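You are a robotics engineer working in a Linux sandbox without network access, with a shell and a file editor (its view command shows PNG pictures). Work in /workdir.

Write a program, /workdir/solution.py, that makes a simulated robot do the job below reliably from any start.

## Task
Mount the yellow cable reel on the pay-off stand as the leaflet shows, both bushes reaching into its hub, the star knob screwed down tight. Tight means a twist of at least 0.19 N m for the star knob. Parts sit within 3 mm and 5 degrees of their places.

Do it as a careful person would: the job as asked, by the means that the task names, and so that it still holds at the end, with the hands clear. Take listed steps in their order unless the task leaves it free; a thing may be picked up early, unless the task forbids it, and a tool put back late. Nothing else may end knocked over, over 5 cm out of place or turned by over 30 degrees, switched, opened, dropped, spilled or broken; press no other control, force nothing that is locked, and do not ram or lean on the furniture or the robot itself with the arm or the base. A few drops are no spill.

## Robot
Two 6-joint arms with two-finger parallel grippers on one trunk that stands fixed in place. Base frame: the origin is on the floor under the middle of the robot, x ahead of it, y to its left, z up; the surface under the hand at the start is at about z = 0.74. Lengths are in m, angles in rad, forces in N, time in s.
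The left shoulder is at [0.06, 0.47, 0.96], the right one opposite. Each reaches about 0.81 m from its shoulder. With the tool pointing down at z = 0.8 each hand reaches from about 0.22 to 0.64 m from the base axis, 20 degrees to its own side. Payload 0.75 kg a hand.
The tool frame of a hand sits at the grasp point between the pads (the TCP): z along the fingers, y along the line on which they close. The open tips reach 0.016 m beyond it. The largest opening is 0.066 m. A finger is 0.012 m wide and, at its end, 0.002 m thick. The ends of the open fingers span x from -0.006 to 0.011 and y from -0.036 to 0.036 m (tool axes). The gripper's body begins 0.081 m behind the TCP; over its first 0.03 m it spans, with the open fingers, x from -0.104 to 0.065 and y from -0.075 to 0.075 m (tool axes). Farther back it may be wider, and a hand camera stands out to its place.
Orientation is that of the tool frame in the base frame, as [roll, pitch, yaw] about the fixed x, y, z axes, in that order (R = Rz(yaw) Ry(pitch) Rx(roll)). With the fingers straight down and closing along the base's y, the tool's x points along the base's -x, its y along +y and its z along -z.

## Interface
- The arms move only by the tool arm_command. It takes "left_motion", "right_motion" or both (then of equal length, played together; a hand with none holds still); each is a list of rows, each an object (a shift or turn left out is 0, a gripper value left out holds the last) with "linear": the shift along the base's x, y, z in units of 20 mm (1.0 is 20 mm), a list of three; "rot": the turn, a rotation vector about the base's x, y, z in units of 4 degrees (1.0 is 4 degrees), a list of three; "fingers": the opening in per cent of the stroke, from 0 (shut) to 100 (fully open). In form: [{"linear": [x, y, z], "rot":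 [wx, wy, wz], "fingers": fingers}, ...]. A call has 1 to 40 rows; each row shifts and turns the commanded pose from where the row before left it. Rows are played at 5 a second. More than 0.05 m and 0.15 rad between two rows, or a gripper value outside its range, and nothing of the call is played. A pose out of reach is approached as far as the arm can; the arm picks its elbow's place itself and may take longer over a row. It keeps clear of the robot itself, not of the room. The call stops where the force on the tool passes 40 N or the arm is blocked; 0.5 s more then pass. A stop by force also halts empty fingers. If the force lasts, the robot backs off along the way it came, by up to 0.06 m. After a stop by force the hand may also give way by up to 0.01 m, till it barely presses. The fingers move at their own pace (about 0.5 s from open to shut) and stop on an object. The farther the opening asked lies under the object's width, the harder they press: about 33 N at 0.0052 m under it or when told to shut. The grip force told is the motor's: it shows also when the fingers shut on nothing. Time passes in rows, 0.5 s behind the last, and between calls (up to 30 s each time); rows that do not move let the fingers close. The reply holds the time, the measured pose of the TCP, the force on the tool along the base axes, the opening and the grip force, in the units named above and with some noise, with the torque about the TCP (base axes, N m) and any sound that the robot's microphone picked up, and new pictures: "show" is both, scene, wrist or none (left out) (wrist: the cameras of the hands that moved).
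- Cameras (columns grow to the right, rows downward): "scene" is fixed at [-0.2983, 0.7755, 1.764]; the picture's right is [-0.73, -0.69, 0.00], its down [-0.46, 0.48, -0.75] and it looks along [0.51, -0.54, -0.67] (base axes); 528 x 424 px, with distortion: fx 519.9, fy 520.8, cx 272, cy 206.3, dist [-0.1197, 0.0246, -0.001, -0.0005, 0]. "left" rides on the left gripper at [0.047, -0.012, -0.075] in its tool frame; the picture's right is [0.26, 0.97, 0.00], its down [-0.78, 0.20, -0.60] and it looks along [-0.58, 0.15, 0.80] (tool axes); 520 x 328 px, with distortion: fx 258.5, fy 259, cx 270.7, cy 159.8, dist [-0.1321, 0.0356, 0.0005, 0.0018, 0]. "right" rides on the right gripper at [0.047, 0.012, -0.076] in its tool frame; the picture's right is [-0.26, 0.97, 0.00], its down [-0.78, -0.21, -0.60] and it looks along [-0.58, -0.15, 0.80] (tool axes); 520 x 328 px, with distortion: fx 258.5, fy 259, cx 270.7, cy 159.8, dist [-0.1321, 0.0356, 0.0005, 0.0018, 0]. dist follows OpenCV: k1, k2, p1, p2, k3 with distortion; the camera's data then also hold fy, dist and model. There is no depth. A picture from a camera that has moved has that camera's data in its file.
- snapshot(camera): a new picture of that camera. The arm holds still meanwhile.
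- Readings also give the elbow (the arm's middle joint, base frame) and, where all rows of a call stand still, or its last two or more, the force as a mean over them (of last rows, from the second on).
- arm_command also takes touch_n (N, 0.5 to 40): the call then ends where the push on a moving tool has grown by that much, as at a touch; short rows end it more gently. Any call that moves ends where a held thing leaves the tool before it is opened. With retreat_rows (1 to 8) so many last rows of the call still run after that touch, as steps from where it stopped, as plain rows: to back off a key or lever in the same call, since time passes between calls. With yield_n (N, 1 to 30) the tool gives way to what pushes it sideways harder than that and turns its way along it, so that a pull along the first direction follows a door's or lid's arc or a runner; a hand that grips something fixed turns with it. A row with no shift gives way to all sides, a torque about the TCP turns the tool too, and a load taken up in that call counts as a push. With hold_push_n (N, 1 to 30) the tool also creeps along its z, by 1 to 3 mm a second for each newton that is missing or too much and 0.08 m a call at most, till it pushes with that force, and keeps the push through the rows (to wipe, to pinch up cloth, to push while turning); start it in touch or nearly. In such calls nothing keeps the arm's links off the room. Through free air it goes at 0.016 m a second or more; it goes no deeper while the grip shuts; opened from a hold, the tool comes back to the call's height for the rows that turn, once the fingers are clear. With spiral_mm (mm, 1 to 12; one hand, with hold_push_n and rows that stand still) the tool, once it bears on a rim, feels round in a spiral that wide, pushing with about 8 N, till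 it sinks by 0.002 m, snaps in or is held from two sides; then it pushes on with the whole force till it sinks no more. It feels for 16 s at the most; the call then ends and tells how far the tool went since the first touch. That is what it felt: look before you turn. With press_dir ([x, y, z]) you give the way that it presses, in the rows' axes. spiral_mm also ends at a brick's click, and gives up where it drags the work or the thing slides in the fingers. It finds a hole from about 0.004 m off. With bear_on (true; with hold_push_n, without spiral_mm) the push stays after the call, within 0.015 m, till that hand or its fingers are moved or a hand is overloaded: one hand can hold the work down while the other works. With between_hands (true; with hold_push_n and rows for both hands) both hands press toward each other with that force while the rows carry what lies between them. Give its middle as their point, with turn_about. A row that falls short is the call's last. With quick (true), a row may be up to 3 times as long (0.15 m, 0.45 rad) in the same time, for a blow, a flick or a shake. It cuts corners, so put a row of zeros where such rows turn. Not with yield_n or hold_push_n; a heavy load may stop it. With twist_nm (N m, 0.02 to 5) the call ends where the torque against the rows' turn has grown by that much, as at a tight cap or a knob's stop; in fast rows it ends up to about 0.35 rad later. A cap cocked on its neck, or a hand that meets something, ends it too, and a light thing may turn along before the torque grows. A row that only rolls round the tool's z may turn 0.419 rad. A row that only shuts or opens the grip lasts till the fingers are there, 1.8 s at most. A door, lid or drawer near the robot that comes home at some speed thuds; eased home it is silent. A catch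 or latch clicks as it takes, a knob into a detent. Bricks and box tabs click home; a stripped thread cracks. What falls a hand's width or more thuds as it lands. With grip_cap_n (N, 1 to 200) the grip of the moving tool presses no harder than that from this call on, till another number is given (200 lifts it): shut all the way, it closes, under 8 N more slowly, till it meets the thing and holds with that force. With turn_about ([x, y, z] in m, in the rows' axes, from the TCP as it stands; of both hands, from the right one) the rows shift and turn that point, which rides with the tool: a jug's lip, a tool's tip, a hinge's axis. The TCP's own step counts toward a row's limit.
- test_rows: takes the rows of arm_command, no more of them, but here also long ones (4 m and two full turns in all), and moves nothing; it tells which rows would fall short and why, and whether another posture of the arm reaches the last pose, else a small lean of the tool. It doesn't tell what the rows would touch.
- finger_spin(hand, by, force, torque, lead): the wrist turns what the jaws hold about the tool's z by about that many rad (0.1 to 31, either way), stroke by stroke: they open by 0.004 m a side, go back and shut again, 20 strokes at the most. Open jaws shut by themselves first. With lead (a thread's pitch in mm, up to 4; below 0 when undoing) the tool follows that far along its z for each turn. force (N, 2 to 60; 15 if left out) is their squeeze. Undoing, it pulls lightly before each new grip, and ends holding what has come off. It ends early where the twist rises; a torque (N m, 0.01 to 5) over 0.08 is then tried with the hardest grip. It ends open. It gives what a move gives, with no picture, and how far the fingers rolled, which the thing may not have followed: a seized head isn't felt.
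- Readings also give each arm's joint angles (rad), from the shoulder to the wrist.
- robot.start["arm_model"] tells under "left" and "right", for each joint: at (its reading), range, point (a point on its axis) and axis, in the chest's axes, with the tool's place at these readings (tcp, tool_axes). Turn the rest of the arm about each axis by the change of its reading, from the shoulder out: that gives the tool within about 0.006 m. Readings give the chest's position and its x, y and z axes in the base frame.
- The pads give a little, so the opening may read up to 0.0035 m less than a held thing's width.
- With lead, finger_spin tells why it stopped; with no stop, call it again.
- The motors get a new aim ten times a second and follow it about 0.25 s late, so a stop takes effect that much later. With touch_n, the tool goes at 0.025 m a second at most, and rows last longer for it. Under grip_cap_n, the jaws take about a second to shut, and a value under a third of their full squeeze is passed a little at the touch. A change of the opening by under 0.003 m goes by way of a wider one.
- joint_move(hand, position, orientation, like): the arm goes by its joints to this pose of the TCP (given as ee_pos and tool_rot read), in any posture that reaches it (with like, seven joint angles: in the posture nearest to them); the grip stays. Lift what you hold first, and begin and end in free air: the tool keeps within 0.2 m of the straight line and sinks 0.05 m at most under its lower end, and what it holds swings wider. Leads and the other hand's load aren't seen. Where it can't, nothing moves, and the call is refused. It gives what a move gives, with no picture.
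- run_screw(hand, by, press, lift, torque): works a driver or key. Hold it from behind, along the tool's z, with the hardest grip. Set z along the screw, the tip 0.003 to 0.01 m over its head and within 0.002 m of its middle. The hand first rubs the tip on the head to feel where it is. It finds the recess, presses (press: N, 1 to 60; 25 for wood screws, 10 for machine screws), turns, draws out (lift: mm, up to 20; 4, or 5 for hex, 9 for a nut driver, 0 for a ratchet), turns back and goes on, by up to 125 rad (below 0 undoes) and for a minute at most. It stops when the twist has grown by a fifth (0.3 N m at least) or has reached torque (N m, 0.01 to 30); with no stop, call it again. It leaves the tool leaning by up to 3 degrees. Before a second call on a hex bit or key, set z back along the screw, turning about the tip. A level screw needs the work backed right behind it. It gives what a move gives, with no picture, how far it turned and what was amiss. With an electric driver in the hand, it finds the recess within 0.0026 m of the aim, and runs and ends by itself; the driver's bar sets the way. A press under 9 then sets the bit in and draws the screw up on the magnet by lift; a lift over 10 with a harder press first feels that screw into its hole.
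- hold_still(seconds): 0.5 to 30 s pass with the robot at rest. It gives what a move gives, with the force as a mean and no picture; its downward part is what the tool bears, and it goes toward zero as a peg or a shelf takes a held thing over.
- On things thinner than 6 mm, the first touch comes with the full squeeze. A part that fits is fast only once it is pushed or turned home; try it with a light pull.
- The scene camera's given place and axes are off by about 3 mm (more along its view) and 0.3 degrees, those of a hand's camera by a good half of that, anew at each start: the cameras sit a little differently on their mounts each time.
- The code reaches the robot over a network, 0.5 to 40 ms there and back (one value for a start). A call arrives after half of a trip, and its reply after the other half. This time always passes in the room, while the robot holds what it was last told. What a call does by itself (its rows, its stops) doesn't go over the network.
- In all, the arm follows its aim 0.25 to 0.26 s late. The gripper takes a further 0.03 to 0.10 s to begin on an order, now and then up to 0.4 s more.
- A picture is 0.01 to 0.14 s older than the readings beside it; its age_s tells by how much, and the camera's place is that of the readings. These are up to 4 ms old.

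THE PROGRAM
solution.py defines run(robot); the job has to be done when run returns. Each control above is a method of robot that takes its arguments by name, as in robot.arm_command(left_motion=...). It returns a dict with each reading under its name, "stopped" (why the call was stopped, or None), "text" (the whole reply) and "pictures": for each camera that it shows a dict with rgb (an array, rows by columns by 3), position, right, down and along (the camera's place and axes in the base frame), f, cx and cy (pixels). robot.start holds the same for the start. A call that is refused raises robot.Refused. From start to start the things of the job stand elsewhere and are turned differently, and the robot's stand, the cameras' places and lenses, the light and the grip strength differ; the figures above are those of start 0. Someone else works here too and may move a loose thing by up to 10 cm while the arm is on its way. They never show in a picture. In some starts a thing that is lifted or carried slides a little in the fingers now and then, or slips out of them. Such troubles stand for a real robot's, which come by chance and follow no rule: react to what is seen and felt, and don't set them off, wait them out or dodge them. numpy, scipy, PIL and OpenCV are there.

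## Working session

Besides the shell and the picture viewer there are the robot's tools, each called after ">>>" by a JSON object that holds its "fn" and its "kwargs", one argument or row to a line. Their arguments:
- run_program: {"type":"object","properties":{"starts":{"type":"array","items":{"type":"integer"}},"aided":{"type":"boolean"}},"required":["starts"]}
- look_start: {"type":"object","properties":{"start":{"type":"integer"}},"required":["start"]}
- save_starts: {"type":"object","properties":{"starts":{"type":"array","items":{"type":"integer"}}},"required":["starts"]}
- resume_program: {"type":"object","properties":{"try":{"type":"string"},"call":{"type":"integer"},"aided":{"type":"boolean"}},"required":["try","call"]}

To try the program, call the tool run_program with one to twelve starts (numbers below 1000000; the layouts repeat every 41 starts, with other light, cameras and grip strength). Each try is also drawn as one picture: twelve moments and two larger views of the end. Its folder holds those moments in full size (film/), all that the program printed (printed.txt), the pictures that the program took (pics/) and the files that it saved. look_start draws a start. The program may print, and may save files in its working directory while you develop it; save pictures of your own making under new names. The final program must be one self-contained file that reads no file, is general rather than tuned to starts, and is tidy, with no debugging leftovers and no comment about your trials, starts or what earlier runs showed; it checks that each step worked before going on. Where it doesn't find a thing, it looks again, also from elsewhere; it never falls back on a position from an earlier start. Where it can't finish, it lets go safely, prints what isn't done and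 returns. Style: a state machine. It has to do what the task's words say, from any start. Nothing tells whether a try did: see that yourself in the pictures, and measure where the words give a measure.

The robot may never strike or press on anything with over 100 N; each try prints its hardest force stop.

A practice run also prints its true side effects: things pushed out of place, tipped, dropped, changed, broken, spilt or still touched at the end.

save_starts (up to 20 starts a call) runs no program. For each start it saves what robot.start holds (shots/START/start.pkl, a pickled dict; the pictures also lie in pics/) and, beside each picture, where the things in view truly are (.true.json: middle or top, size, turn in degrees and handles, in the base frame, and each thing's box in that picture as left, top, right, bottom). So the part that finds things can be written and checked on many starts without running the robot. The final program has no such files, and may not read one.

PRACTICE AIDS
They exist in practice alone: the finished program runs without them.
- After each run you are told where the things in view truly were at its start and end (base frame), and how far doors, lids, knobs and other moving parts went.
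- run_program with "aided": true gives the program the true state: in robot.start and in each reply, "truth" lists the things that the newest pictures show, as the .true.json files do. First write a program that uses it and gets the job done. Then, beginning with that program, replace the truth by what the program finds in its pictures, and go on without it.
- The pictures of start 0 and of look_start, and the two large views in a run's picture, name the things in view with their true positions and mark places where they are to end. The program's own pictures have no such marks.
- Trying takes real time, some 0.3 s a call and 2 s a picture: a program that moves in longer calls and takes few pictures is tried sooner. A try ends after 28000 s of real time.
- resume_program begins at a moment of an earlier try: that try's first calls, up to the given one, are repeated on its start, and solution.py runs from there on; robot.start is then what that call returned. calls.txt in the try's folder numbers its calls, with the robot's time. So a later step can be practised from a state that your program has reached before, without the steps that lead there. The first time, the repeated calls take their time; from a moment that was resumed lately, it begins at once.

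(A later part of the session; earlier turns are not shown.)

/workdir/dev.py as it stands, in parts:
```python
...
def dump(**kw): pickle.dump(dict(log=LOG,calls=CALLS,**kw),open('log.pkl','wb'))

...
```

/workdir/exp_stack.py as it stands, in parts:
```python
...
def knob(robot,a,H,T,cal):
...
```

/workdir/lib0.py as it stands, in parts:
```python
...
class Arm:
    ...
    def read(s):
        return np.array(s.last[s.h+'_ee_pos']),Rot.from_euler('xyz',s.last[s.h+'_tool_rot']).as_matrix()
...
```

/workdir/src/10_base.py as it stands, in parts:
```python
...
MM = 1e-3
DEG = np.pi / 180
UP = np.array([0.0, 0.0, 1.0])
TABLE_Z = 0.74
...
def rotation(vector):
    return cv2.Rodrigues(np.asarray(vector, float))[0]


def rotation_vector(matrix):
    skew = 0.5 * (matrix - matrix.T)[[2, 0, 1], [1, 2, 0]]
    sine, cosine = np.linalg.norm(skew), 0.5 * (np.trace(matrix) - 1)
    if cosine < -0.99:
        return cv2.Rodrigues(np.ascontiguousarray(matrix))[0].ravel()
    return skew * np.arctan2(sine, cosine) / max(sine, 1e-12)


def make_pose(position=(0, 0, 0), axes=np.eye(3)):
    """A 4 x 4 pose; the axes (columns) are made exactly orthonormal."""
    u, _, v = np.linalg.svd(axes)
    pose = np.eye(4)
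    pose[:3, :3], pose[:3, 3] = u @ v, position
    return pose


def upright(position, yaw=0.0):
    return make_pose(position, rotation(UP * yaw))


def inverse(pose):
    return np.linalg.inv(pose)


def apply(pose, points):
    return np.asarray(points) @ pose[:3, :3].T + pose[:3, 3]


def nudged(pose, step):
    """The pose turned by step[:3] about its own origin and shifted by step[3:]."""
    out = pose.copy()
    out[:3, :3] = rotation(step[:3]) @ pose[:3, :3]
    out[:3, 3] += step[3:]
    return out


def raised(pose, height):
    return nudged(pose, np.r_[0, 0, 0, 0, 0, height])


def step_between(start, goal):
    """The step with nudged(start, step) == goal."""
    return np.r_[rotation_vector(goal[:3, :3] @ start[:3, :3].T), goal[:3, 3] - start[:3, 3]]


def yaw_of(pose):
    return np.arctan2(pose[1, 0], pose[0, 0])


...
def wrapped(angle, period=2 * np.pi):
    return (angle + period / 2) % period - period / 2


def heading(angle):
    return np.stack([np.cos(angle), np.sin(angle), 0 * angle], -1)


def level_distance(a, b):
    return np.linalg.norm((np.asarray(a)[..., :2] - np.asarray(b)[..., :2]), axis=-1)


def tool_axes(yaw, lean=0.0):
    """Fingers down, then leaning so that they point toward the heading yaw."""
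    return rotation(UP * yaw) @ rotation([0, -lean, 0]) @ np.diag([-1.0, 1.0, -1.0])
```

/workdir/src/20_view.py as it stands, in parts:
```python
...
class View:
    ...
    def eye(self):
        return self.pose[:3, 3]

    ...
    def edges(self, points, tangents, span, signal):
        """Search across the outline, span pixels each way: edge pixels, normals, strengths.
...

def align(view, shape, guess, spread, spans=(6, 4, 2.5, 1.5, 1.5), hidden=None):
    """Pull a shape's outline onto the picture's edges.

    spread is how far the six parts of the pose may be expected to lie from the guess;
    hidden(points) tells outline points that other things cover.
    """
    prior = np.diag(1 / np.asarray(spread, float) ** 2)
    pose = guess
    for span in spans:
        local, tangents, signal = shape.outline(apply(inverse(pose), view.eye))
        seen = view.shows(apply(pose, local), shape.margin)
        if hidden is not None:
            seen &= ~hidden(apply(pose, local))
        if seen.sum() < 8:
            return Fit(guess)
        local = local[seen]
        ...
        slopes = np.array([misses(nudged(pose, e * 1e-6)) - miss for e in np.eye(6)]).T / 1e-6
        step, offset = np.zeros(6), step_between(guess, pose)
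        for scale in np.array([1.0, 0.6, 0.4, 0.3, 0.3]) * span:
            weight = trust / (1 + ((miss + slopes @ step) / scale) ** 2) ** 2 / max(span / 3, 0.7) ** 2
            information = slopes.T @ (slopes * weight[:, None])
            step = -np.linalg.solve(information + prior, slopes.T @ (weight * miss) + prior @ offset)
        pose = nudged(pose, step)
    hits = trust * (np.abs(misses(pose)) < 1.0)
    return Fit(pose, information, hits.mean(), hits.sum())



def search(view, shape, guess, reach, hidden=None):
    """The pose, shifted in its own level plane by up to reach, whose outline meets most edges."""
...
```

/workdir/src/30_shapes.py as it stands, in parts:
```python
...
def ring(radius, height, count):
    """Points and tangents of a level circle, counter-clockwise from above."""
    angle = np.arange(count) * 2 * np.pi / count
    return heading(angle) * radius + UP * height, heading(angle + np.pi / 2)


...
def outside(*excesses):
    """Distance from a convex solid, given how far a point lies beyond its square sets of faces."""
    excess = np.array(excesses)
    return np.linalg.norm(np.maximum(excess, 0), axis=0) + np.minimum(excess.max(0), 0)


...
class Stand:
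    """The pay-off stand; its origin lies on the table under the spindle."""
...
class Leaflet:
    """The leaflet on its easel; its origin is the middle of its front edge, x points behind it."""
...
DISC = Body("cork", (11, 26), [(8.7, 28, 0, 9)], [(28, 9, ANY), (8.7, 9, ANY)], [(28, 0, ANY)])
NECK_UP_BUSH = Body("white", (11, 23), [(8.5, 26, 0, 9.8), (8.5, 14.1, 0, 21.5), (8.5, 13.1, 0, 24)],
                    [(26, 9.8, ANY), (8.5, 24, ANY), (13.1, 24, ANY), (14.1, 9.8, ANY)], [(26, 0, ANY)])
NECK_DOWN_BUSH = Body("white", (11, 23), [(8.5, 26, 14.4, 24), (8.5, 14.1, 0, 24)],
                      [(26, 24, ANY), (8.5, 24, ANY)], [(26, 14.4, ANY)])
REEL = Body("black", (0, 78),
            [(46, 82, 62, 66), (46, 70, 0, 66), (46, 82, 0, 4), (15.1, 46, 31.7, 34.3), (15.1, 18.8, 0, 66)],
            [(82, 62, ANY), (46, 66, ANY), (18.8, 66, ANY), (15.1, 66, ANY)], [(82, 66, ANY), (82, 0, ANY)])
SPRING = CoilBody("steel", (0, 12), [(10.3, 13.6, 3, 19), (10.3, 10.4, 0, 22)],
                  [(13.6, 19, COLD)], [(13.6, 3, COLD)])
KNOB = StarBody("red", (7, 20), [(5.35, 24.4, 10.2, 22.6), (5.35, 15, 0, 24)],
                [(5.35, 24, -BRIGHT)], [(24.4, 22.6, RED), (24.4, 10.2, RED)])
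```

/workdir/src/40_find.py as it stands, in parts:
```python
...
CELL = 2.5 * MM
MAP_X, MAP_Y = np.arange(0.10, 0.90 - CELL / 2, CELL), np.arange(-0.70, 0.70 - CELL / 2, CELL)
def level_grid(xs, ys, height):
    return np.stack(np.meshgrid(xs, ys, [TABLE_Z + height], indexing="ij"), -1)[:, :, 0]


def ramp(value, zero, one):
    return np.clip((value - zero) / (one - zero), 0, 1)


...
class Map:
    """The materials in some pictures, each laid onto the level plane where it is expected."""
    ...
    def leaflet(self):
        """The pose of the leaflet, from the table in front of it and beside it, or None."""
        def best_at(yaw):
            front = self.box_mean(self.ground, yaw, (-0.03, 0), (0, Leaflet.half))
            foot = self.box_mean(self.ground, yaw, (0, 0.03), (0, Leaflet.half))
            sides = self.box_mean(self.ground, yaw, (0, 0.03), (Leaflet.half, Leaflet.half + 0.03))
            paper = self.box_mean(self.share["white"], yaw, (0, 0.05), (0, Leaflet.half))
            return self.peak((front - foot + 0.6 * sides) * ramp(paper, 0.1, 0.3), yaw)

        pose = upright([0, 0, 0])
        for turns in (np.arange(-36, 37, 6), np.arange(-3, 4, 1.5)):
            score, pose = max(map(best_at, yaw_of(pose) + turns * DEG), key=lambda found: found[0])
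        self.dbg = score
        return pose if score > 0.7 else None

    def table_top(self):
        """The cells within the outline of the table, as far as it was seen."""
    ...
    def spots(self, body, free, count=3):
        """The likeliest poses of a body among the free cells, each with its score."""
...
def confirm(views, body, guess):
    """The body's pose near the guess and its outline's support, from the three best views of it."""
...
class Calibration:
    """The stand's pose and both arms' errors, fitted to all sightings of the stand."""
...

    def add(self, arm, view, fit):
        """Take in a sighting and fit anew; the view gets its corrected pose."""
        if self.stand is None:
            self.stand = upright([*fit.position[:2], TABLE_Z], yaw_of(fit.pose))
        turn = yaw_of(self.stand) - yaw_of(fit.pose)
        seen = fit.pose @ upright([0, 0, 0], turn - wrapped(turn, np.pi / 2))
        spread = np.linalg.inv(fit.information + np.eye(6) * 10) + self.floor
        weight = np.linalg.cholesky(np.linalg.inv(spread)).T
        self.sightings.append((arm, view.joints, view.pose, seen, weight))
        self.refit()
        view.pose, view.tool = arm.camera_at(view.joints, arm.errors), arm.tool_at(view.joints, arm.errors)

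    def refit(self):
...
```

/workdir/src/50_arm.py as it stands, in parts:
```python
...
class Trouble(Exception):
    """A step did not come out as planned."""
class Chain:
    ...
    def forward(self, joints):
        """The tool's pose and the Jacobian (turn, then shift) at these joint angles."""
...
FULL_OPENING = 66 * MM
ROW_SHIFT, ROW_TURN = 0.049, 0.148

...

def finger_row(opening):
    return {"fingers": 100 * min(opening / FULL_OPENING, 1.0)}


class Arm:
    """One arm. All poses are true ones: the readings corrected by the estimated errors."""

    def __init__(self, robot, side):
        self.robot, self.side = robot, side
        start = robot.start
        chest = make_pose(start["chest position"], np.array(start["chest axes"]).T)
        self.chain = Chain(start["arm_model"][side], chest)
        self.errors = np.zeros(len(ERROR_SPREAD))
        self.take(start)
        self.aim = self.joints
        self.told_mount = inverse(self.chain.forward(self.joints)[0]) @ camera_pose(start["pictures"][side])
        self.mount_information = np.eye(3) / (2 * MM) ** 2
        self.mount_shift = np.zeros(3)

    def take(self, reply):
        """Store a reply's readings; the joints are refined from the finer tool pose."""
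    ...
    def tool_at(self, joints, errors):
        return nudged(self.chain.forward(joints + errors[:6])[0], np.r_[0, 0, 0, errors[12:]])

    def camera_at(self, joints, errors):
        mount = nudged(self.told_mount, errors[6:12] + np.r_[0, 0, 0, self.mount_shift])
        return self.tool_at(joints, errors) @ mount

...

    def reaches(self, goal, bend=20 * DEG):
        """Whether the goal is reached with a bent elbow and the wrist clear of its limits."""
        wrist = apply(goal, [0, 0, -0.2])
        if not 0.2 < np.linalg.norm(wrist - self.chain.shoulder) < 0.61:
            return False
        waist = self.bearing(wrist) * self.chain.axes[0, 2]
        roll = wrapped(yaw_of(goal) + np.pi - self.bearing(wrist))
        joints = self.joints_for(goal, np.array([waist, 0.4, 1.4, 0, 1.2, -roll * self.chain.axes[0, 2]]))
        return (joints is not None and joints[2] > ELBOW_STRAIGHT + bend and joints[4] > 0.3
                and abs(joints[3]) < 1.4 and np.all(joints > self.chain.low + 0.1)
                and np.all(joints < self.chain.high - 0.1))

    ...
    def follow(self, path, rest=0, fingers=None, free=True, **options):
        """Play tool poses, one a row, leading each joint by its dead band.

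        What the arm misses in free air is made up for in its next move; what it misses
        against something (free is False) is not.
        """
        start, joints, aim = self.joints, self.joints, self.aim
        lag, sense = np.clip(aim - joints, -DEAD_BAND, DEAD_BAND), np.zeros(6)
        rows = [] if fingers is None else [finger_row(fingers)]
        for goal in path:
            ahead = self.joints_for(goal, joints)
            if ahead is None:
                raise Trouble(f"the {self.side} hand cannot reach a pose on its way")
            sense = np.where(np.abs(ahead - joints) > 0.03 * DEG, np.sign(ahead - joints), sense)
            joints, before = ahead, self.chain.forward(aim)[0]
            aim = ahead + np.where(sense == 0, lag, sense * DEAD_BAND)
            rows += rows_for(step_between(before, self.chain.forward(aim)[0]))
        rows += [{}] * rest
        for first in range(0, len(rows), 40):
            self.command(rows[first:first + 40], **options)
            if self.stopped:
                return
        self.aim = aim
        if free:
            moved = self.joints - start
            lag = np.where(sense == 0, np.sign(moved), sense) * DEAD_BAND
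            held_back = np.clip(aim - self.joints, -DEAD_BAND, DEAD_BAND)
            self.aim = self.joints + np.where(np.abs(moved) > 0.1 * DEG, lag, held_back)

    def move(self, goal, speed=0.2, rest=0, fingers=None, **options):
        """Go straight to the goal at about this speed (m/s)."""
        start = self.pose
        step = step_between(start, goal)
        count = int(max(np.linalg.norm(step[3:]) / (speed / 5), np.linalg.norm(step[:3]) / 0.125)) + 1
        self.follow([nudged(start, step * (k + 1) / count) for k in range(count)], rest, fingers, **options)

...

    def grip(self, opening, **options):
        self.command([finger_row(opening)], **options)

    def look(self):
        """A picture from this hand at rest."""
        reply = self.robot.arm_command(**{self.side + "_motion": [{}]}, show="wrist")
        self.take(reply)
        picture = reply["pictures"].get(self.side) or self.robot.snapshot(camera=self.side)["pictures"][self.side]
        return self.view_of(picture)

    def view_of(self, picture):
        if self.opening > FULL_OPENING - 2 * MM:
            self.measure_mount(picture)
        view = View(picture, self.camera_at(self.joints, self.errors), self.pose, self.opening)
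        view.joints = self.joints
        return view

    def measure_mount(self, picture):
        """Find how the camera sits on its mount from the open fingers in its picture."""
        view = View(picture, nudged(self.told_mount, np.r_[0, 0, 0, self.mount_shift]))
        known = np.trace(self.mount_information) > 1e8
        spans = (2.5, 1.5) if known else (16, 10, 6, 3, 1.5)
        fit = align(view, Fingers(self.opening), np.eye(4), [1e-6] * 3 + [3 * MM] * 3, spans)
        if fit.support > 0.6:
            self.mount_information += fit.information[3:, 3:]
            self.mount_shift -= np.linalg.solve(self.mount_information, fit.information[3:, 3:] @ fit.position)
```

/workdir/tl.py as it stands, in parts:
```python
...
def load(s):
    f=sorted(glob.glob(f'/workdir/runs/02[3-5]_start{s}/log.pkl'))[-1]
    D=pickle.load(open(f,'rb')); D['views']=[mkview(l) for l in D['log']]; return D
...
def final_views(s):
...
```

View /workdir/view/a.png

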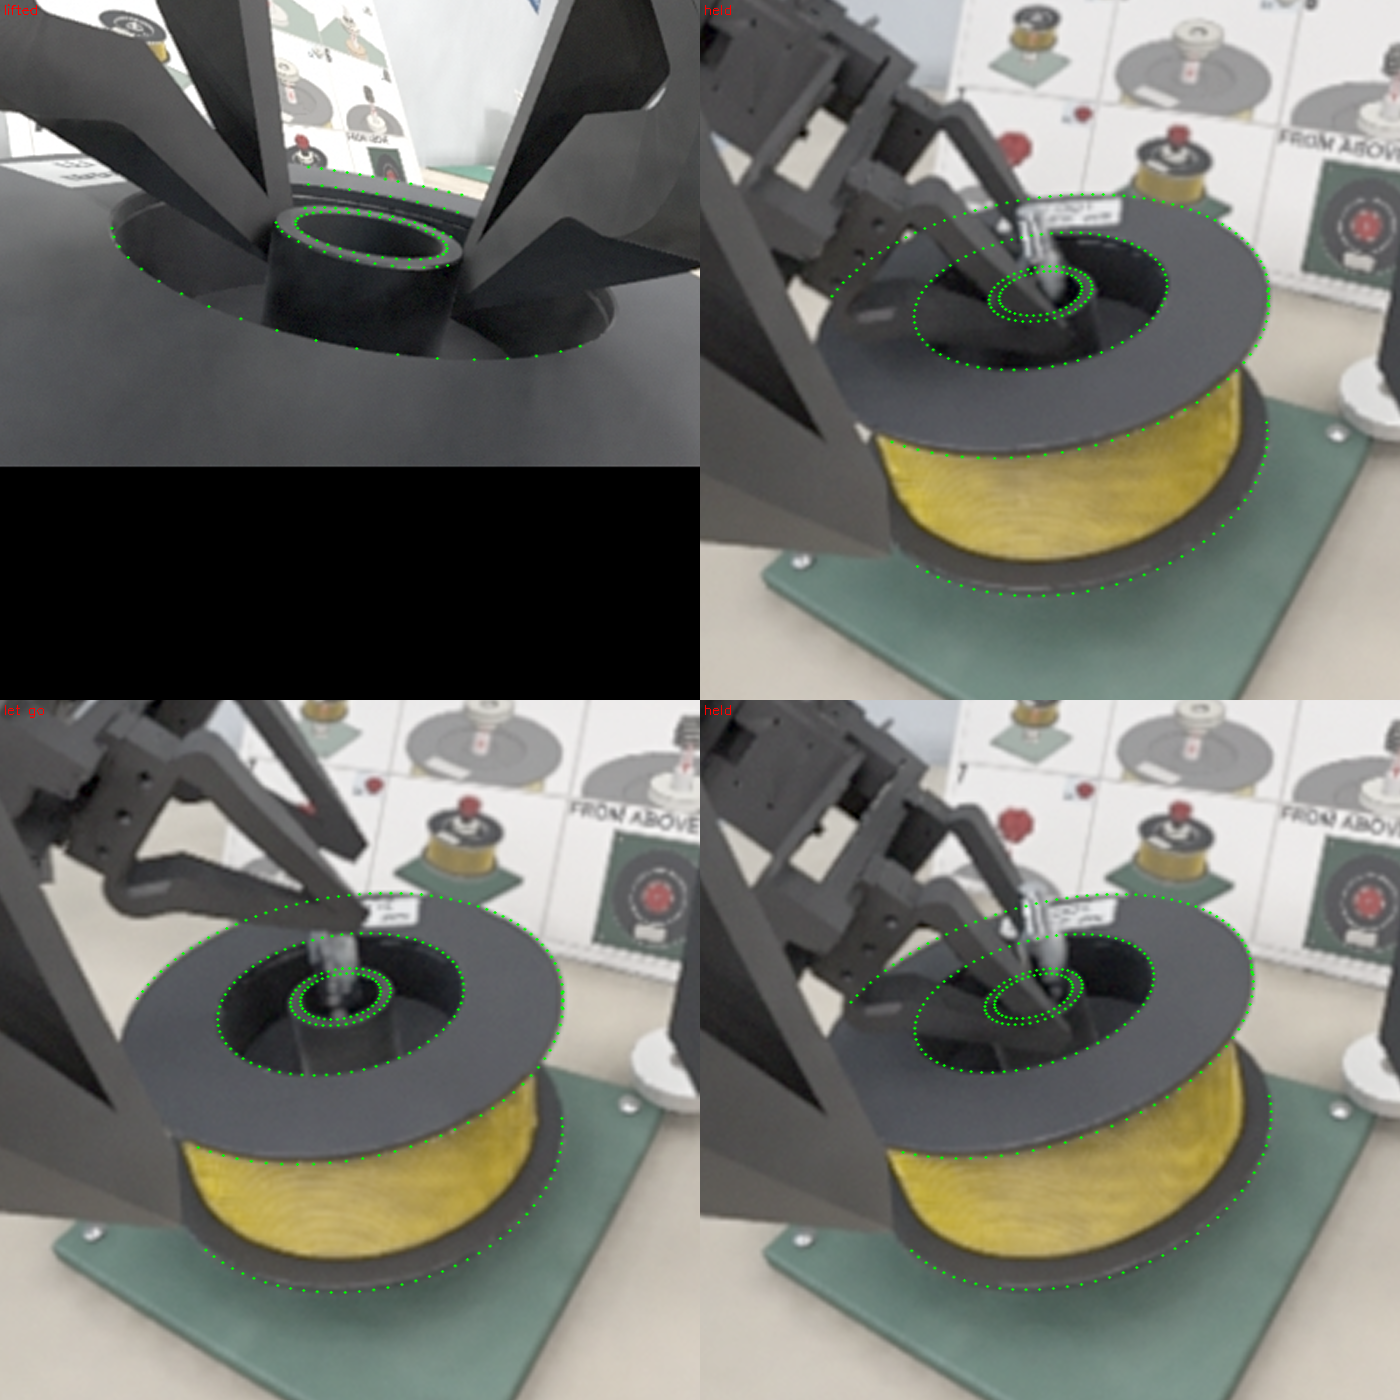

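```bash
cd /workdir; python3 - <<'EOF'
s=open('src/20_view.py').read()
s=s.replace('''def align(view, shape, guess, spread, spans=(6, 4, 2.5, 1.5, 1.5), hidden=None):
    """Pull a shape's outline onto the picture's edges.

    spread is how far the six parts of the pose may be expected to lie from the guess;
    hidden(points) tells outline points that other things cover.
    """
    prior = np.diag(1 / np.asarray(spread, float) ** 2)
''','''def align(view, shape, guess, spread, spans, hidden=None, bearing=0.0):
    """Pull a shape's outline onto the picture's edges, searching spans pixels wide in turn.

    spread is how far the six parts of the pose may be expected to lie from the guess, with x
    toward the bearing; hidden(points) tells outline points that other things cover.
    """
    turn = np.kron(np.eye(2), rotation(UP * bearing))
    prior = turn @ np.diag(1 / np.asarray(spread, float) ** 2) @ turn.T
''').replace("hits.sum())\n\n\n\ndef search","hits.sum())\n\n\ndef search")
open('src/20_view.py','w').write(s)

s=open('src/40_find.py').read()
s=s.replace("        self.dbg = score\n","")
s=s.replace('''    def add(self, arm, view, fit):
        """Take in a sighting and fit anew; the view gets its corrected pose."""''','''    def add(self, view, fit):
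        """Take in a sighting and fit anew."""''').replace("self.sightings.append((arm, view.joints,","self.sightings.append((view.arm, view.joints,").replace('''        view.pose, view.tool = arm.camera_at(view.joints, arm.errors), arm.tool_at(view.joints, arm.errors)
''','')
open('src/40_find.py','w').write(s)

s=open('src/50_arm.py').read()
s=s.replace('''class Arm:
''','''class HandView(View):
    """A picture from a hand, with the readings that go with it."""

    def __init__(self, picture, arm):
        super().__init__(picture, None, opening=arm.opening)
        self.arm, self.joints = arm, arm.joints
        self.place()

    def place(self):
        """Put the camera where the present calibration has it."""
        self.pose = self.arm.camera_at(self.joints, self.arm.errors)
        self.tool = self.arm.tool_at(self.joints, self.arm.errors)


class Arm:
''')
s=s.replace('''        self.mount_shift = np.zeros(3)
''','''        self.mount_shift = np.zeros(3)
        self.spindle_offset = np.zeros(3)
''')
s=s.replace('''    def reaches(self, goal, bend=20 * DEG):''','''    def radius(self, points):
        return level_distance(points, self.chain.shoulder)

    def reaches(self, goal, bend=25 * DEG):''')
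s=s.replace('''        What the arm misses in free air is made up for in its next move; what it misses
        against something (free is False) is not.
''','''        In free air a stop is a trouble, and what the arm misses is made up for in its next
        move; against something (free is False) neither holds.
''')
s=s.replace('''            if self.stopped:
                return
        self.aim = aim''','''            if self.stopped and free:
                raise Trouble(f"the {self.side} arm was stopped: {self.stopped}")
            if self.stopped:
                return
        self.aim = aim''')
i=s.index('    def move(self'); j=s.index('    def grip(self')
s=s[:i]+'''    def move(self, goal, speed, **options):
        self.follow(line(self.pose, goal, speed), **options)

    def settle(self, goal, within, slack, held=np.eye(4), tries=5):
        """Correct until the tool, or the pose held in it, is within and slack of its goal.

        within counts sideways and slack in height. The shoulder and the elbow stick most,
        so they are left alone where the other joints will do.
        """
        allowed = np.r_[[1.2 * DEG] * 3, within, within, slack]
        weight = np.array([1, 1, 1, 3, 3, 1])
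        for _ in range(tries):
            now = self.pose
            miss = step_between(now @ held, goal @ held) / allowed
            if max(np.linalg.norm(miss[:3]), np.linalg.norm(miss[3:5]), abs(miss[5])) < 1:
                return
            jacobian = self.chain.forward(self.joints + self.errors[:6])[1]
            jacobian[3:] += np.cross(jacobian[:3].T, now[:3, :3] @ held[:3, 3]).T
            jacobian = jacobian / allowed[:, None]
            for used in ([0, 3, 4, 5], [0, 2, 3, 4, 5], [0, 1, 2, 3, 4, 5]):
                change = np.zeros(6)
                change[used] = np.linalg.lstsq(jacobian[:, used] * weight[:, None], miss * weight, rcond=None)[0]
                if np.abs(miss - jacobian @ change).max() < 0.6:
                    break
            self.follow([self.tool_at(self.joints + 0.8 * change, self.errors)], rest=1)

'''+s[j:]
i=s.index('        return self.view_of(picture)'); j=s.index('    def measure_mount')
s=s[:i]+'''        if self.opening > FULL_OPENING - 2 * MM:
            self.measure_mount(picture)
        return HandView(picture, self)

'''+s[j:]
s=s.replace('''def finger_row(''','''def line(start, goal, speed):
    """Poses, one a row, that lead straight to the goal at about this speed (m/s)."""
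    step = step_between(start, goal)
    count = int(max(np.linalg.norm(step[3:]) / (speed * ROW_TIME), np.linalg.norm(step[:3]) / PATH_TURN)) + 1
    return [nudged(start, step * (k + 1) / count) for k in range(count)]


def finger_row(''').replace("ROW_SHIFT, ROW_TURN = 0.049, 0.148","ROW_TIME, ROW_SHIFT, ROW_TURN = 0.2, 0.049, 0.148\nPATH_TURN = 0.13")
open('src/50_arm.py','w').write(s)
EOF
cat > src/60_plan.py <<'EOF'


# ---------------------------------------------------------------- the parts and the room round them

FINGER_TIP, PAD_MIDDLE, PAD_EDGE = 16 * MM, 3.7 * MM, 8.4 * MM
# The gripper's rail, motor and two camera housings: lowest and highest corners in the tool frame.
HAND_BOXES = np.array([[(-35, -75, -111), (35, 75, -81)], [(-35, -35, -200), (40, 35, -111)],
                       [(-108, -26, -145), (-35, 26, -98)], [(30, -32, -100), (66, 32, -62)]]) * MM


class Part:
    """A part, how it is gripped and where it belongs; lengths are given in mm.

    depth: how far behind their tips the fingers meet it; low: their lowest corner above its
    underside; width: their opening on it; opening: how wide they come; seat: the height of its
    underside when it is mounted.
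    """

    def __init__(self, name, body, depth, low, width, opening, seat):
        self.name, self.body = name, body
        self.depth, self.low, self.width, self.opening, self.seat = (
            np.array([depth, low, width, opening, seat]) * MM)
        self.pose, self.mounted = None, False

    def grasp(self, place, yaw, lean, pad=PAD_MIDDLE):
        """The tool's pose that grips the part when its underside is at this place."""
        axes = tool_axes(yaw, lean)
        position = place - axes @ [pad, 0, FINGER_TIP - self.depth]
        low = self.low + (6 * MM * ramp(lean, 35 * DEG, 45 * DEG) if self.body is REEL else 0)
        position[2] = place[2] + low - (axes @ [PAD_EDGE, 0, FINGER_TIP])[2]
        return make_pose(position, axes)

    def backed_off(self, grasp):
        """The pose behind a grasp from which the hand's camera sees the whole part."""
        return grasp @ make_pose([0, 0, -35 * MM - 0.45 * self.body.radius])


def make_parts():
    """The parts in the leaflet's order."""
    return [Part("cork disc", DISC, 4, 1.5, 54, 66, 20),
            Part("lower bush", NECK_UP_BUSH, 6, 11.5, 27, 46, 29),
            Part("reel", REEL, 10, 46, 37, 52, 39),
            Part("upper bush", NECK_DOWN_BUSH, 6, 12, 51, 66, 91),
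            Part("spring", SPRING, 8, 6, 26.5, 46, 115),
            Part("star knob", KNOB, 8, 9, 45.5, 64, 138)]


def box_surface(low, high, spacing=12 * MM):
    ticks = [np.linspace(a, b, int((b - a) / spacing) + 2) for a, b in zip(low, high)]
    grid = np.stack(np.meshgrid(*ticks), -1).reshape(-1, 3)
    return grid[np.any(np.isclose(grid, low) | np.isclose(grid, high), 1)]


HAND_BODY = np.vstack([box_surface(*box) for box in HAND_BOXES])


def finger_points(opening):
    """Points on both fingers in the tool frame."""
    points = []
    for back in np.array([0, 4, 8, 14, 22, 32, 44, 56, 70, 82, 94]) * MM:
        taper = min(back, 62 * MM)
        for x in np.linspace(-1 * MM - 0.36 * taper, PAD_EDGE + 0.43 * taper, 3):
            for y in (opening / 2, opening / 2 + 2.8 * MM + 0.43 * back):
                points += [(x, y, FINGER_TIP - back), (x, -y, FINGER_TIP - back)]
    return np.array(points)


class Room:
    """What stands on the table, as far as it is known."""

    def __init__(self, calibration, parts):
        self.calibration, self.parts = calibration, parts
        self.leaflet, self.table_top = None, None

    @property
    def stand(self):
        return self.calibration.stand

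    @property
    def foot(self):
        return self.stand[:3, 3]

    def on_spindle(self, pose):
        return level_distance(pose[:3, 3], self.foot) < 12 * MM

    def distance(self, points, spare=None):
        """How far points are from everything on the table but the spared part."""
        gaps = [np.ones(points.shape[:-1])]
        if self.stand is not None:
            x, y, z = np.moveaxis(apply(inverse(self.stand), points), -1, 0)
            gaps += [outside(np.abs(x) - Stand.half, np.abs(y) - Stand.half, z - Stand.plate),
                     outside(np.hypot(x, y) - 30 * MM, z - Stand.collar),
                     outside(np.hypot(x, y) - 8 * MM, z - Stand.top)]
        for part in self.parts:
            if part.pose is not None and part is not spare:
                top = part.pose[2, 3] + part.body.height
                gaps.append(outside(level_distance(points, part.pose[:3, 3]) - part.body.radius,
                                    points[..., 2] - top))
        if self.leaflet is not None:
            gaps.append(Leaflet.distance(apply(inverse(self.leaflet), points)))
        return np.min(gaps, 0)

    def clearance(self, arm, tool, opening, spare=None):
        """The gap round the fingers, the hand and the forearm; the last two get more room."""
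        body, fingers = apply(tool, HAND_BODY), apply(tool, finger_points(opening))
        wrist = apply(tool, [0, 0, -0.2])
        forearm = np.linspace(wrist, (wrist + arm.chain.shoulder + 0.1 * UP) / 2, 12)
        return min(self.distance(body, spare).min() - 4 * MM, body[:, 2].min() - TABLE_Z - 4 * MM,
                   self.distance(forearm, spare).min() - 40 * MM, self.distance(fingers, spare).min())

    def take_in(self, views):
        """Find the loose parts in these pictures; returns those that were found."""
        for view in views:
            view.place()
        chart = Map(views)
        if self.leaflet is None:
            self.leaflet = chart.leaflet()
        self.table_top = chart.table_top() | (False if self.table_top is None else self.table_top)
        cells = level_grid(MAP_X, MAP_Y, 5 * MM)
        free = self.table_top & (level_distance(cells, self.foot) > 40 * MM)
        if self.leaflet is not None:
            free &= Leaflet.distance(apply(inverse(self.leaflet), cells)) > 5 * MM
        found = []
        for part in sorted(self.parts, key=lambda part: -part.body.radius):
            pose = None if part.mounted else self.pick_out(chart, views, part.body, free)
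            if pose is not None:
                part.pose = pose
                found.append(part)
                free &= level_distance(cells, pose[:3, 3]) > part.body.radius + 8 * MM
        return found

    def pick_out(self, chart, views, body, free):
        """The pose of a body whose colour and outline both show, or None."""
        rivals = [part.body for part in self.parts if part.body.material == body.material]
        for score, spot in chart.spots(body, free):
            if score < 0.35:
                break
            if np.abs(apply(inverse(self.stand), spot[:3, 3])[:2]).max() < Stand.half - 0.5 * body.radius:
                spot = raised(spot, Stand.plate)
            fits = {rival: confirm(views, rival, spot) for rival in rivals}
            pose, support = fits[body]
            if support > 0.6 and support == max(fit[1] for fit in fits.values()):
                return upright([*pose[:2, 3], spot[2, 3]], yaw_of(pose))
        return None


# ---------------------------------------------------------------- planning

# The height at which things pass over the spindle.
CARRY = Stand.top + 18 * MM
LEANS = np.arange(0, 46, 5) * DEG
# Least elbow bend at the spindle and elsewhere, and least gap round the hand: first with ease.
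Margins = namedtuple("Margins", "spindle_bend bend gap")
MARGINS = [Margins(48 * DEG, 36 * DEG, 3 * MM), Margins(38 * DEG, 24 * DEG, 0.5 * MM)]
Grip = namedtuple("Grip", "cost arm lean yaw")
# A grip, and the place and yaw at which the part is put down for another grip, if it has to be.
Plan = namedtuple("Plan", "grip stop stop_yaw")


def best_grip(room, arm, part, pose, lean, margins, keyed=True):
    """The best grip at this lean on the part in this pose, or None."""
    place = pose[:3, 3]
    if arm.radius(place) > 0.61 + 0.2 * np.sin(lean):
        return None
    bearing = arm.bearing(place)
    turns = np.arange(-120, 121, 10) * DEG
    if keyed and part.body is KNOB:
        turns = knob_grip_turn(pose, bearing) + np.arange(-4, 5) * 30 * DEG
    options = []
    for turn in turns:
        tool = part.grasp(place, bearing + turn, lean)
        gap = min(room.clearance(arm, spot, part.opening, part) for spot in (tool, part.backed_off(tool)))
        if gap > margins.gap:
            options.append((30 * MM / min(gap, 15 * MM) + abs(turn) / (40 * DEG) + lean / (10 * DEG), turn, tool))
    for cost, turn, tool in sorted(options, key=lambda option: option[0]):
        ways = (tool, part.backed_off(tool), raised(tool, max(TABLE_Z + CARRY - place[2], 0)))
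        if all(arm.reaches(way, margins.bend) for way in ways):
            return Grip(cost, arm, lean, bearing + turn)
    return None


def knob_grip_turn(pose, yaw):
    """The least turn from this yaw at which the fingers lie flat on the knob's lobes."""
    return wrapped(yaw_of(pose) + 15 * DEG - yaw, 30 * DEG)


def cheapest(grips, count=3):
    """The cheapest of the first few grips that exist, or None."""
    return min(islice(filter(None, grips), count), key=lambda grip: grip.cost, default=None)


def mounting_grip(room, arm, part, pose, margins):
    """The best grip with which this arm can take the part and bring it onto the spindle."""
    def reaches_spindle(lean):
        tools = [part.grasp(room.foot + UP * height, arm.bearing(room.foot), lean)
                 for height in (CARRY, max(part.seat, 50 * MM))]
        return all(arm.reaches(tool, margins.spindle_bend) for tool in tools)

    return cheapest(best_grip(room, arm, part, pose, lean, margins) for lean in LEANS if reaches_spindle(lean))


def free_places(room, part, arms):
    """Poses on the table where the part has room and these arms have it handy, the best first."""
    edge = cv2.distanceTransform(room.table_top.astype(np.uint8), cv2.DIST_L2, 5) * CELL
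    places = level_grid(MAP_X, MAP_Y, 0.0)[::8, ::8][edge[::8, ::8] > 0.7 * part.body.radius + 15 * MM]
    gap = room.distance(places, part) - part.body.radius
    cost = sum((np.abs(arm.radius(places) - 0.45) / 0.15) ** 2 for arm in arms) + 40 * MM / np.clip(gap, MM, 0.05)
    return [upright(places[k]) for k in np.argsort(cost)[:24] if gap[k] > 8 * MM]


def make_plan(room, arms, part):
    """One arm mounts the part if it can; otherwise the part is put down on the way."""
    for margins in MARGINS:
        grip = cheapest(mounting_grip(room, arm, part, part.pose, margins) for arm in arms)
        if grip:
            return Plan(grip, None, None)
        taker = min(arms, key=lambda arm: arm.radius(room.foot))
        for giver in sorted(arms, key=lambda arm: arm.radius(part.pose[:3, 3])):
            for place in free_places(room, part, (giver, taker)):
                plan = relay_plan(room, giver, part, place, margins)
                if plan and mounting_grip(room, taker, part, place, margins):
                    return plan
    raise Trouble(f"no hand can take the {part.name} where it lies")


def relay_plan(room, arm, part, place, margins):
    """The plan by which this arm moves the part to that place, or None."""
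    plans = []
    for lean in LEANS:
        put = best_grip(room, arm, part, place, lean, margins, keyed=False)
        take = put and best_grip(room, arm, part, part.pose, lean, margins)
        if take:
            plans.append((take.cost + put.cost, Plan(take, place[:3, 3], put.yaw)))
        if len(plans) == 2:
            break
    return min(plans, key=lambda plan: plan[0])[1] if plans else None


def holding(held, place, yaw):
    """The tool's pose, heading for yaw, that holds a part upright with its underside at place."""
    return upright(place, yaw + np.pi - yaw_of(inverse(held))) @ inverse(held)


def viewpoint(arm, target, distance, turn, lean):
    """A tool pose, leaning no less than asked, that shows the target between the fingers."""
    for more in LEANS:
        axes = tool_axes(arm.bearing(target) + turn, lean + more)
        position = target - axes @ (np.array([-0.45, 0, 0.89]) * distance + [0.047, 0, -0.075])
        position[2] = max(position[2], TABLE_Z + CARRY + 20 * MM)
        if arm.reaches(make_pose(position, axes)):
            return make_pose(position, axes)
    return None


def swing(arm, start, goal, inward, speed):
    """Poses from start to goal round the arm's shoulder, drawn this far inward on the way."""
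    def polar(pose):
        bearing = arm.bearing(pose[:3, 3])
        turn = wrapped(yaw_of(pose) + np.pi - bearing)
        lean = rotation(-UP * (bearing + turn)) @ pose[:3, :3]
        return np.array([bearing, arm.radius(pose[:3, 3]), pose[2, 3], turn]), lean

    (first, first_lean), (last, last_lean) = polar(start), polar(goal)
    change, tilt = last - first, rotation_vector(last_lean @ first_lean.T)
    length = np.linalg.norm(change[:3] * [max(first[1], last[1]), 1, 1]) + inward
    count = int(max(length / (speed * ROW_TIME), np.hypot(change[0] + change[3], np.linalg.norm(tilt)) / PATH_TURN))
    path = []
    for share in np.linspace(0, 1, count + 2)[1:]:
        bearing, radius, height, turn = first + share * change
        position = arm.chain.shoulder + heading(bearing) * (radius - inward * np.sin(np.pi * share))
        axes = rotation(UP * (bearing + turn)) @ rotation(tilt * share) @ first_lean
        path.append(make_pose([*position[:2], height], axes))
    return path


def travel(room, arm, goal, part=None, held=None, speed=0.2):
    """Go up, across above everything, and down to the goal; an empty hand opens on the way."""
    def lifted(tool):
        underside = tool[2, 3] - 22 * MM if part is None else (tool @ held)[2, 3]
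        return raised(tool, max(TABLE_Z + CARRY - underside, 0))

    def gap(path):
        gaps = [room.clearance(arm, tool, FULL_OPENING, part) for tool in path]
        if part is not None:
            rim = ring(part.body.radius, 0.0, 16)[0]
            gaps += [room.distance(apply(tool @ held, rim), part).min() for tool in path]
        return min(*gaps, 10 * MM)

    if lifted(arm.pose)[2, 3] > arm.pose[2, 3] + 5 * MM:
        arm.move(lifted(arm.pose), 0.12)
    if part is None and arm.opening < FULL_OPENING - 2 * MM:
        arm.grip(FULL_OPENING)
    step = step_between(arm.pose, lifted(goal))
    if np.linalg.norm(step[3:]) > 5 * MM or np.linalg.norm(step[:3]) > 2 * DEG:
        ways = [swing(arm, arm.pose, lifted(goal), inward, speed) for inward in (0, 0.05, 0.1, 0.15)]
        arm.follow(max(ways, key=gap))
    if goal[2, 3] < lifted(goal)[2, 3] - 5 * MM:
        arm.move(goal, 0.12)


Strokes = namedtuple("Strokes", "arm lean half")


def knob_grasp(knob, strokes, centre, turn):
    """The grasp on the knob at a turn from the arm's bearing; an upright hand rolls on its axis."""
    yaw = strokes.arm.bearing(centre) + turn
    return knob.grasp(centre, yaw, strokes.lean, PAD_MIDDLE if strokes.lean else 0.0)


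def plan_strokes(room, arms, knob):
    """The arm, the lean and the widest stroke either side of its bearing for turning the knob."""
    for half in np.array([120, 90, 75, 60, 45, 30, 15]) * DEG:
        for lean in LEANS:
            for arm in sorted(arms, key=lambda arm: arm.radius(room.foot)):
                strokes = Strokes(arm, lean, half)
                tools = [knob_grasp(knob, strokes, room.foot + UP * (knob.seat + 5 * MM), turn)
                         for turn in np.linspace(-half, half, 9)]
                if all(arm.reaches(tool, 36 * DEG) and room.clearance(arm, tool, FULL_OPENING, knob) > 2 * MM
                       for tool in tools):
                    return strokes
    raise Trouble("no hand can turn the star knob")
EOF
sed -i '1i from collections import namedtuple\nfrom itertools import islice\n' src/10_base.py
cat > b.py <<'EOF'
from tl import *
OUT={}
for s in range(1,19):
    D,V=final_views(s); arms=list(D['arms'].values()); cal=Calibration(arms); cal.stand=D['stand']; room=Room(cal,make_parts())
    for v in V: v.place=lambda:0
    t=time.time(); f=room.take_in(V); print(s,len(f),'%.1f'%(time.time()-t))
    OUT[s]=dict(stand=cal.stand,leaflet=room.leaflet,top=room.table_top,poses=[p.pose for p in room.parts])
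pickle.dump(OUT,open('rooms.pkl','wb'))
EOF
cat > c.py <<'EOF'
from tl import *
R=pickle.load(open('rooms.pkl','rb'))
for s,r in R.items():
    class Rb: start=pickle.load(open(f'/workdir/shots/{s}/start.pkl','rb'))
    arms=[Arm(Rb,h) for h in('left','right')]; cal=Calibration(arms); cal.stand=r['stand']; room=Room(cal,make_parts()); room.leaflet=r['leaflet']; room.table_top=r['top']
    for p,q in zip(room.parts,r['poses']): p.pose=q
    print('%2d'%s,end=' '); tm=0
    for p in room.parts:
        for k in range(3):
            t=time.time()
            try: P=make_plan(room,arms,p)
            except Trouble: print('NONE',end=' '); break
            tm=max(tm,time.time()-t); g=P.grip; G=p.grasp(p.pose[:3,3],g.yaw,g.lean)
            print('%s%d/%d/g%d'%(g.arm.side[0].upper(),round(g.lean/DEG),round((g.yaw-g.arm.bearing(p.pose[:3,3]))/DEG),min(99,1e3*room.clearance(g.arm,G,p.opening,p))),end='')
            if P.stop is None: break
            print('>(%.2f,%.2f)'%tuple(P.stop[:2]),end=''); p.pose=upright(P.stop)
        print(' |',end=' '); p.pose=raised(cal.stand,p.seat); p.mounted=True
    S=plan_strokes(room,arms,p); print(S.arm.side[0],round(S.lean/DEG),round(S.half/DEG),'t%.1f'%tm)
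EOF
export MALLOC_TRIM_THRESHOLD_=1000000000 MALLOC_MMAP_THRESHOLD_=1000000000; python3 b.py | tr '\n' ';'; echo; time python3 c.py
```

```text
1 6 5.9;2 6 4.6;3 6 4.7;4 6 4.1;5 6 4.8;6 6 4.6;7 6 4.9;8 6 4.3;9 6 4.8;10 6 4.7;11 6 4.6;12 6 4.9;13 6 5.2;14 6 6.2;15 6 5.2;16 6 5.0;17 6 5.4;18 6 6.9;
 1 L0/40/g16 | L15/0/g22 | L5/0/g73 | R35/-30/g17 | R35/-30/g32 | R35/44/g27 | l 0 120 t0.8
 2 R30/-30/g23 | R30/-40/g46 | L45/-40/g62 | R30/40/g16 | R30/-30/g30 | R30/-9/g43 | r 45 60 t0.5
 3 R30/-30/g36 | R30/-30/g34 | L10/0/g99>(0.38,0.12)R40/0/g67 | R30/30/g16 | R30/-50/g40 | R30/-28/g43 | r 45 60 t1.1
 4 L15/20/g15 | R20/0/g61 | L15/0/g99 | R20/-20/g39 | R20/-40/g55 | R20/19/g20 | l 10 75 t0.5
 5 R0/0/g43>(0.30,-0.06)L10/0/g19 | R0/0/g85>(0.30,-0.06)L15/0/g31 | L15/0/g99 | L10/50/g15 | R0/0/g72>(0.28,-0.00)L10/0/g68 | R25/-12/g51>(0.30,-0.00)L10/-12/g58 | l 5 75 t0.8
 6 R0/0/g75>(0.30,-0.00)L20/0/g51 | R15/0/g44>(0.30,-0.00)L20/0/g61 | L25/-20/g88 | L35/0/g38 | R0/0/g80>(0.28,-0.00)L20/0/g55 | R40/8/g15>(0.30,-0.00)L20/-12/g49 | l 25 60 t1.8
 7 R35/-50/g28 | L10/0/g38 | L5/0/g82 | R35/-40/g38 | R35/-30/g19 | R35/43/g35 | l 0 120 t0.7
 8 L10/30/g15 | R0/0/g56>(0.30,-0.00)L15/0/g59 | L15/0/g86 | L35/0/g35 | L15/0/g23 | R5/-2/g77>(0.30,-0.00)L15/-12/g63 | l 5 75 t0.6
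 9 R0/0/g56>(0.22,-0.00)L0/0/g35 | L20/0/g14 | L0/0/g85 | R45/40/g22 | R45/-30/g16 | NONE  | l 0 120 t0.9
10 R0/0/g70>(0.30,-0.00)L20/0/g51 | R0/0/g76>(0.30,-0.00)L20/0/g61 | L25/-20/g88 | R20/0/g24>(0.30,-0.00)L25/0/g54 | L40/0/g24 | L35/22/g16 | l 25 60 t1.8
11 R35/-50/g28 | L5/-10/g14 | L5/0/g67 | R35/-30/g38 | R35/-30/g32 | R35/-58/g35 | l 0 120 t0.7
12 R30/40/g15 | R35/20/g19 | L5/0/g99 | R35/-50/g38 | R35/-30/g32 | L5/8/g12 | l 0 120 t0.7
13 R10/-40/g64 | R10/0/g50 | L25/-30/g88 | R10/0/g45 | R10/0/g13 | R10/12/g71 | r 0 120 t0.5
14 R30/-30/g21 | R35/-60/g38 | L5/0/g99 | R35/-40/g38 | R35/-20/g21 | L5/-7/g27 | l 0 120 t0.6
15 R10/0/g32 | R10/-20/g74 | L0/0/g99>(0.30,0.12)R30/0/g80 | R10/0/g24 | R10/60/g13 | R10/48/g18 | r 0 120 t1.0
16 R10/-50/g18 | R10/20/g13 | L0/0/g99>(0.30,0.12)R30/0/g80 | R25/70/g6 | R10/0/g68 | R10/-14/g45 | r 0 120 t1.2
17 R20/0/g29 | R20/0/g45 | L35/-30/g72 | R20/0/g40 | R20/20/g19 | R20/44/g58 | r 20 60 t0.5
18 R20/-40/g41 | R20/50/g16 | L0/0/g99>(0.34,0.12)R35/0/g72 | R20/0/g61 | R20/-40/g55 | R20/-6/g13 | r 25 60 t0.7
real	2m47.663s
user	2m47.065s
sys	0m0.180s
```

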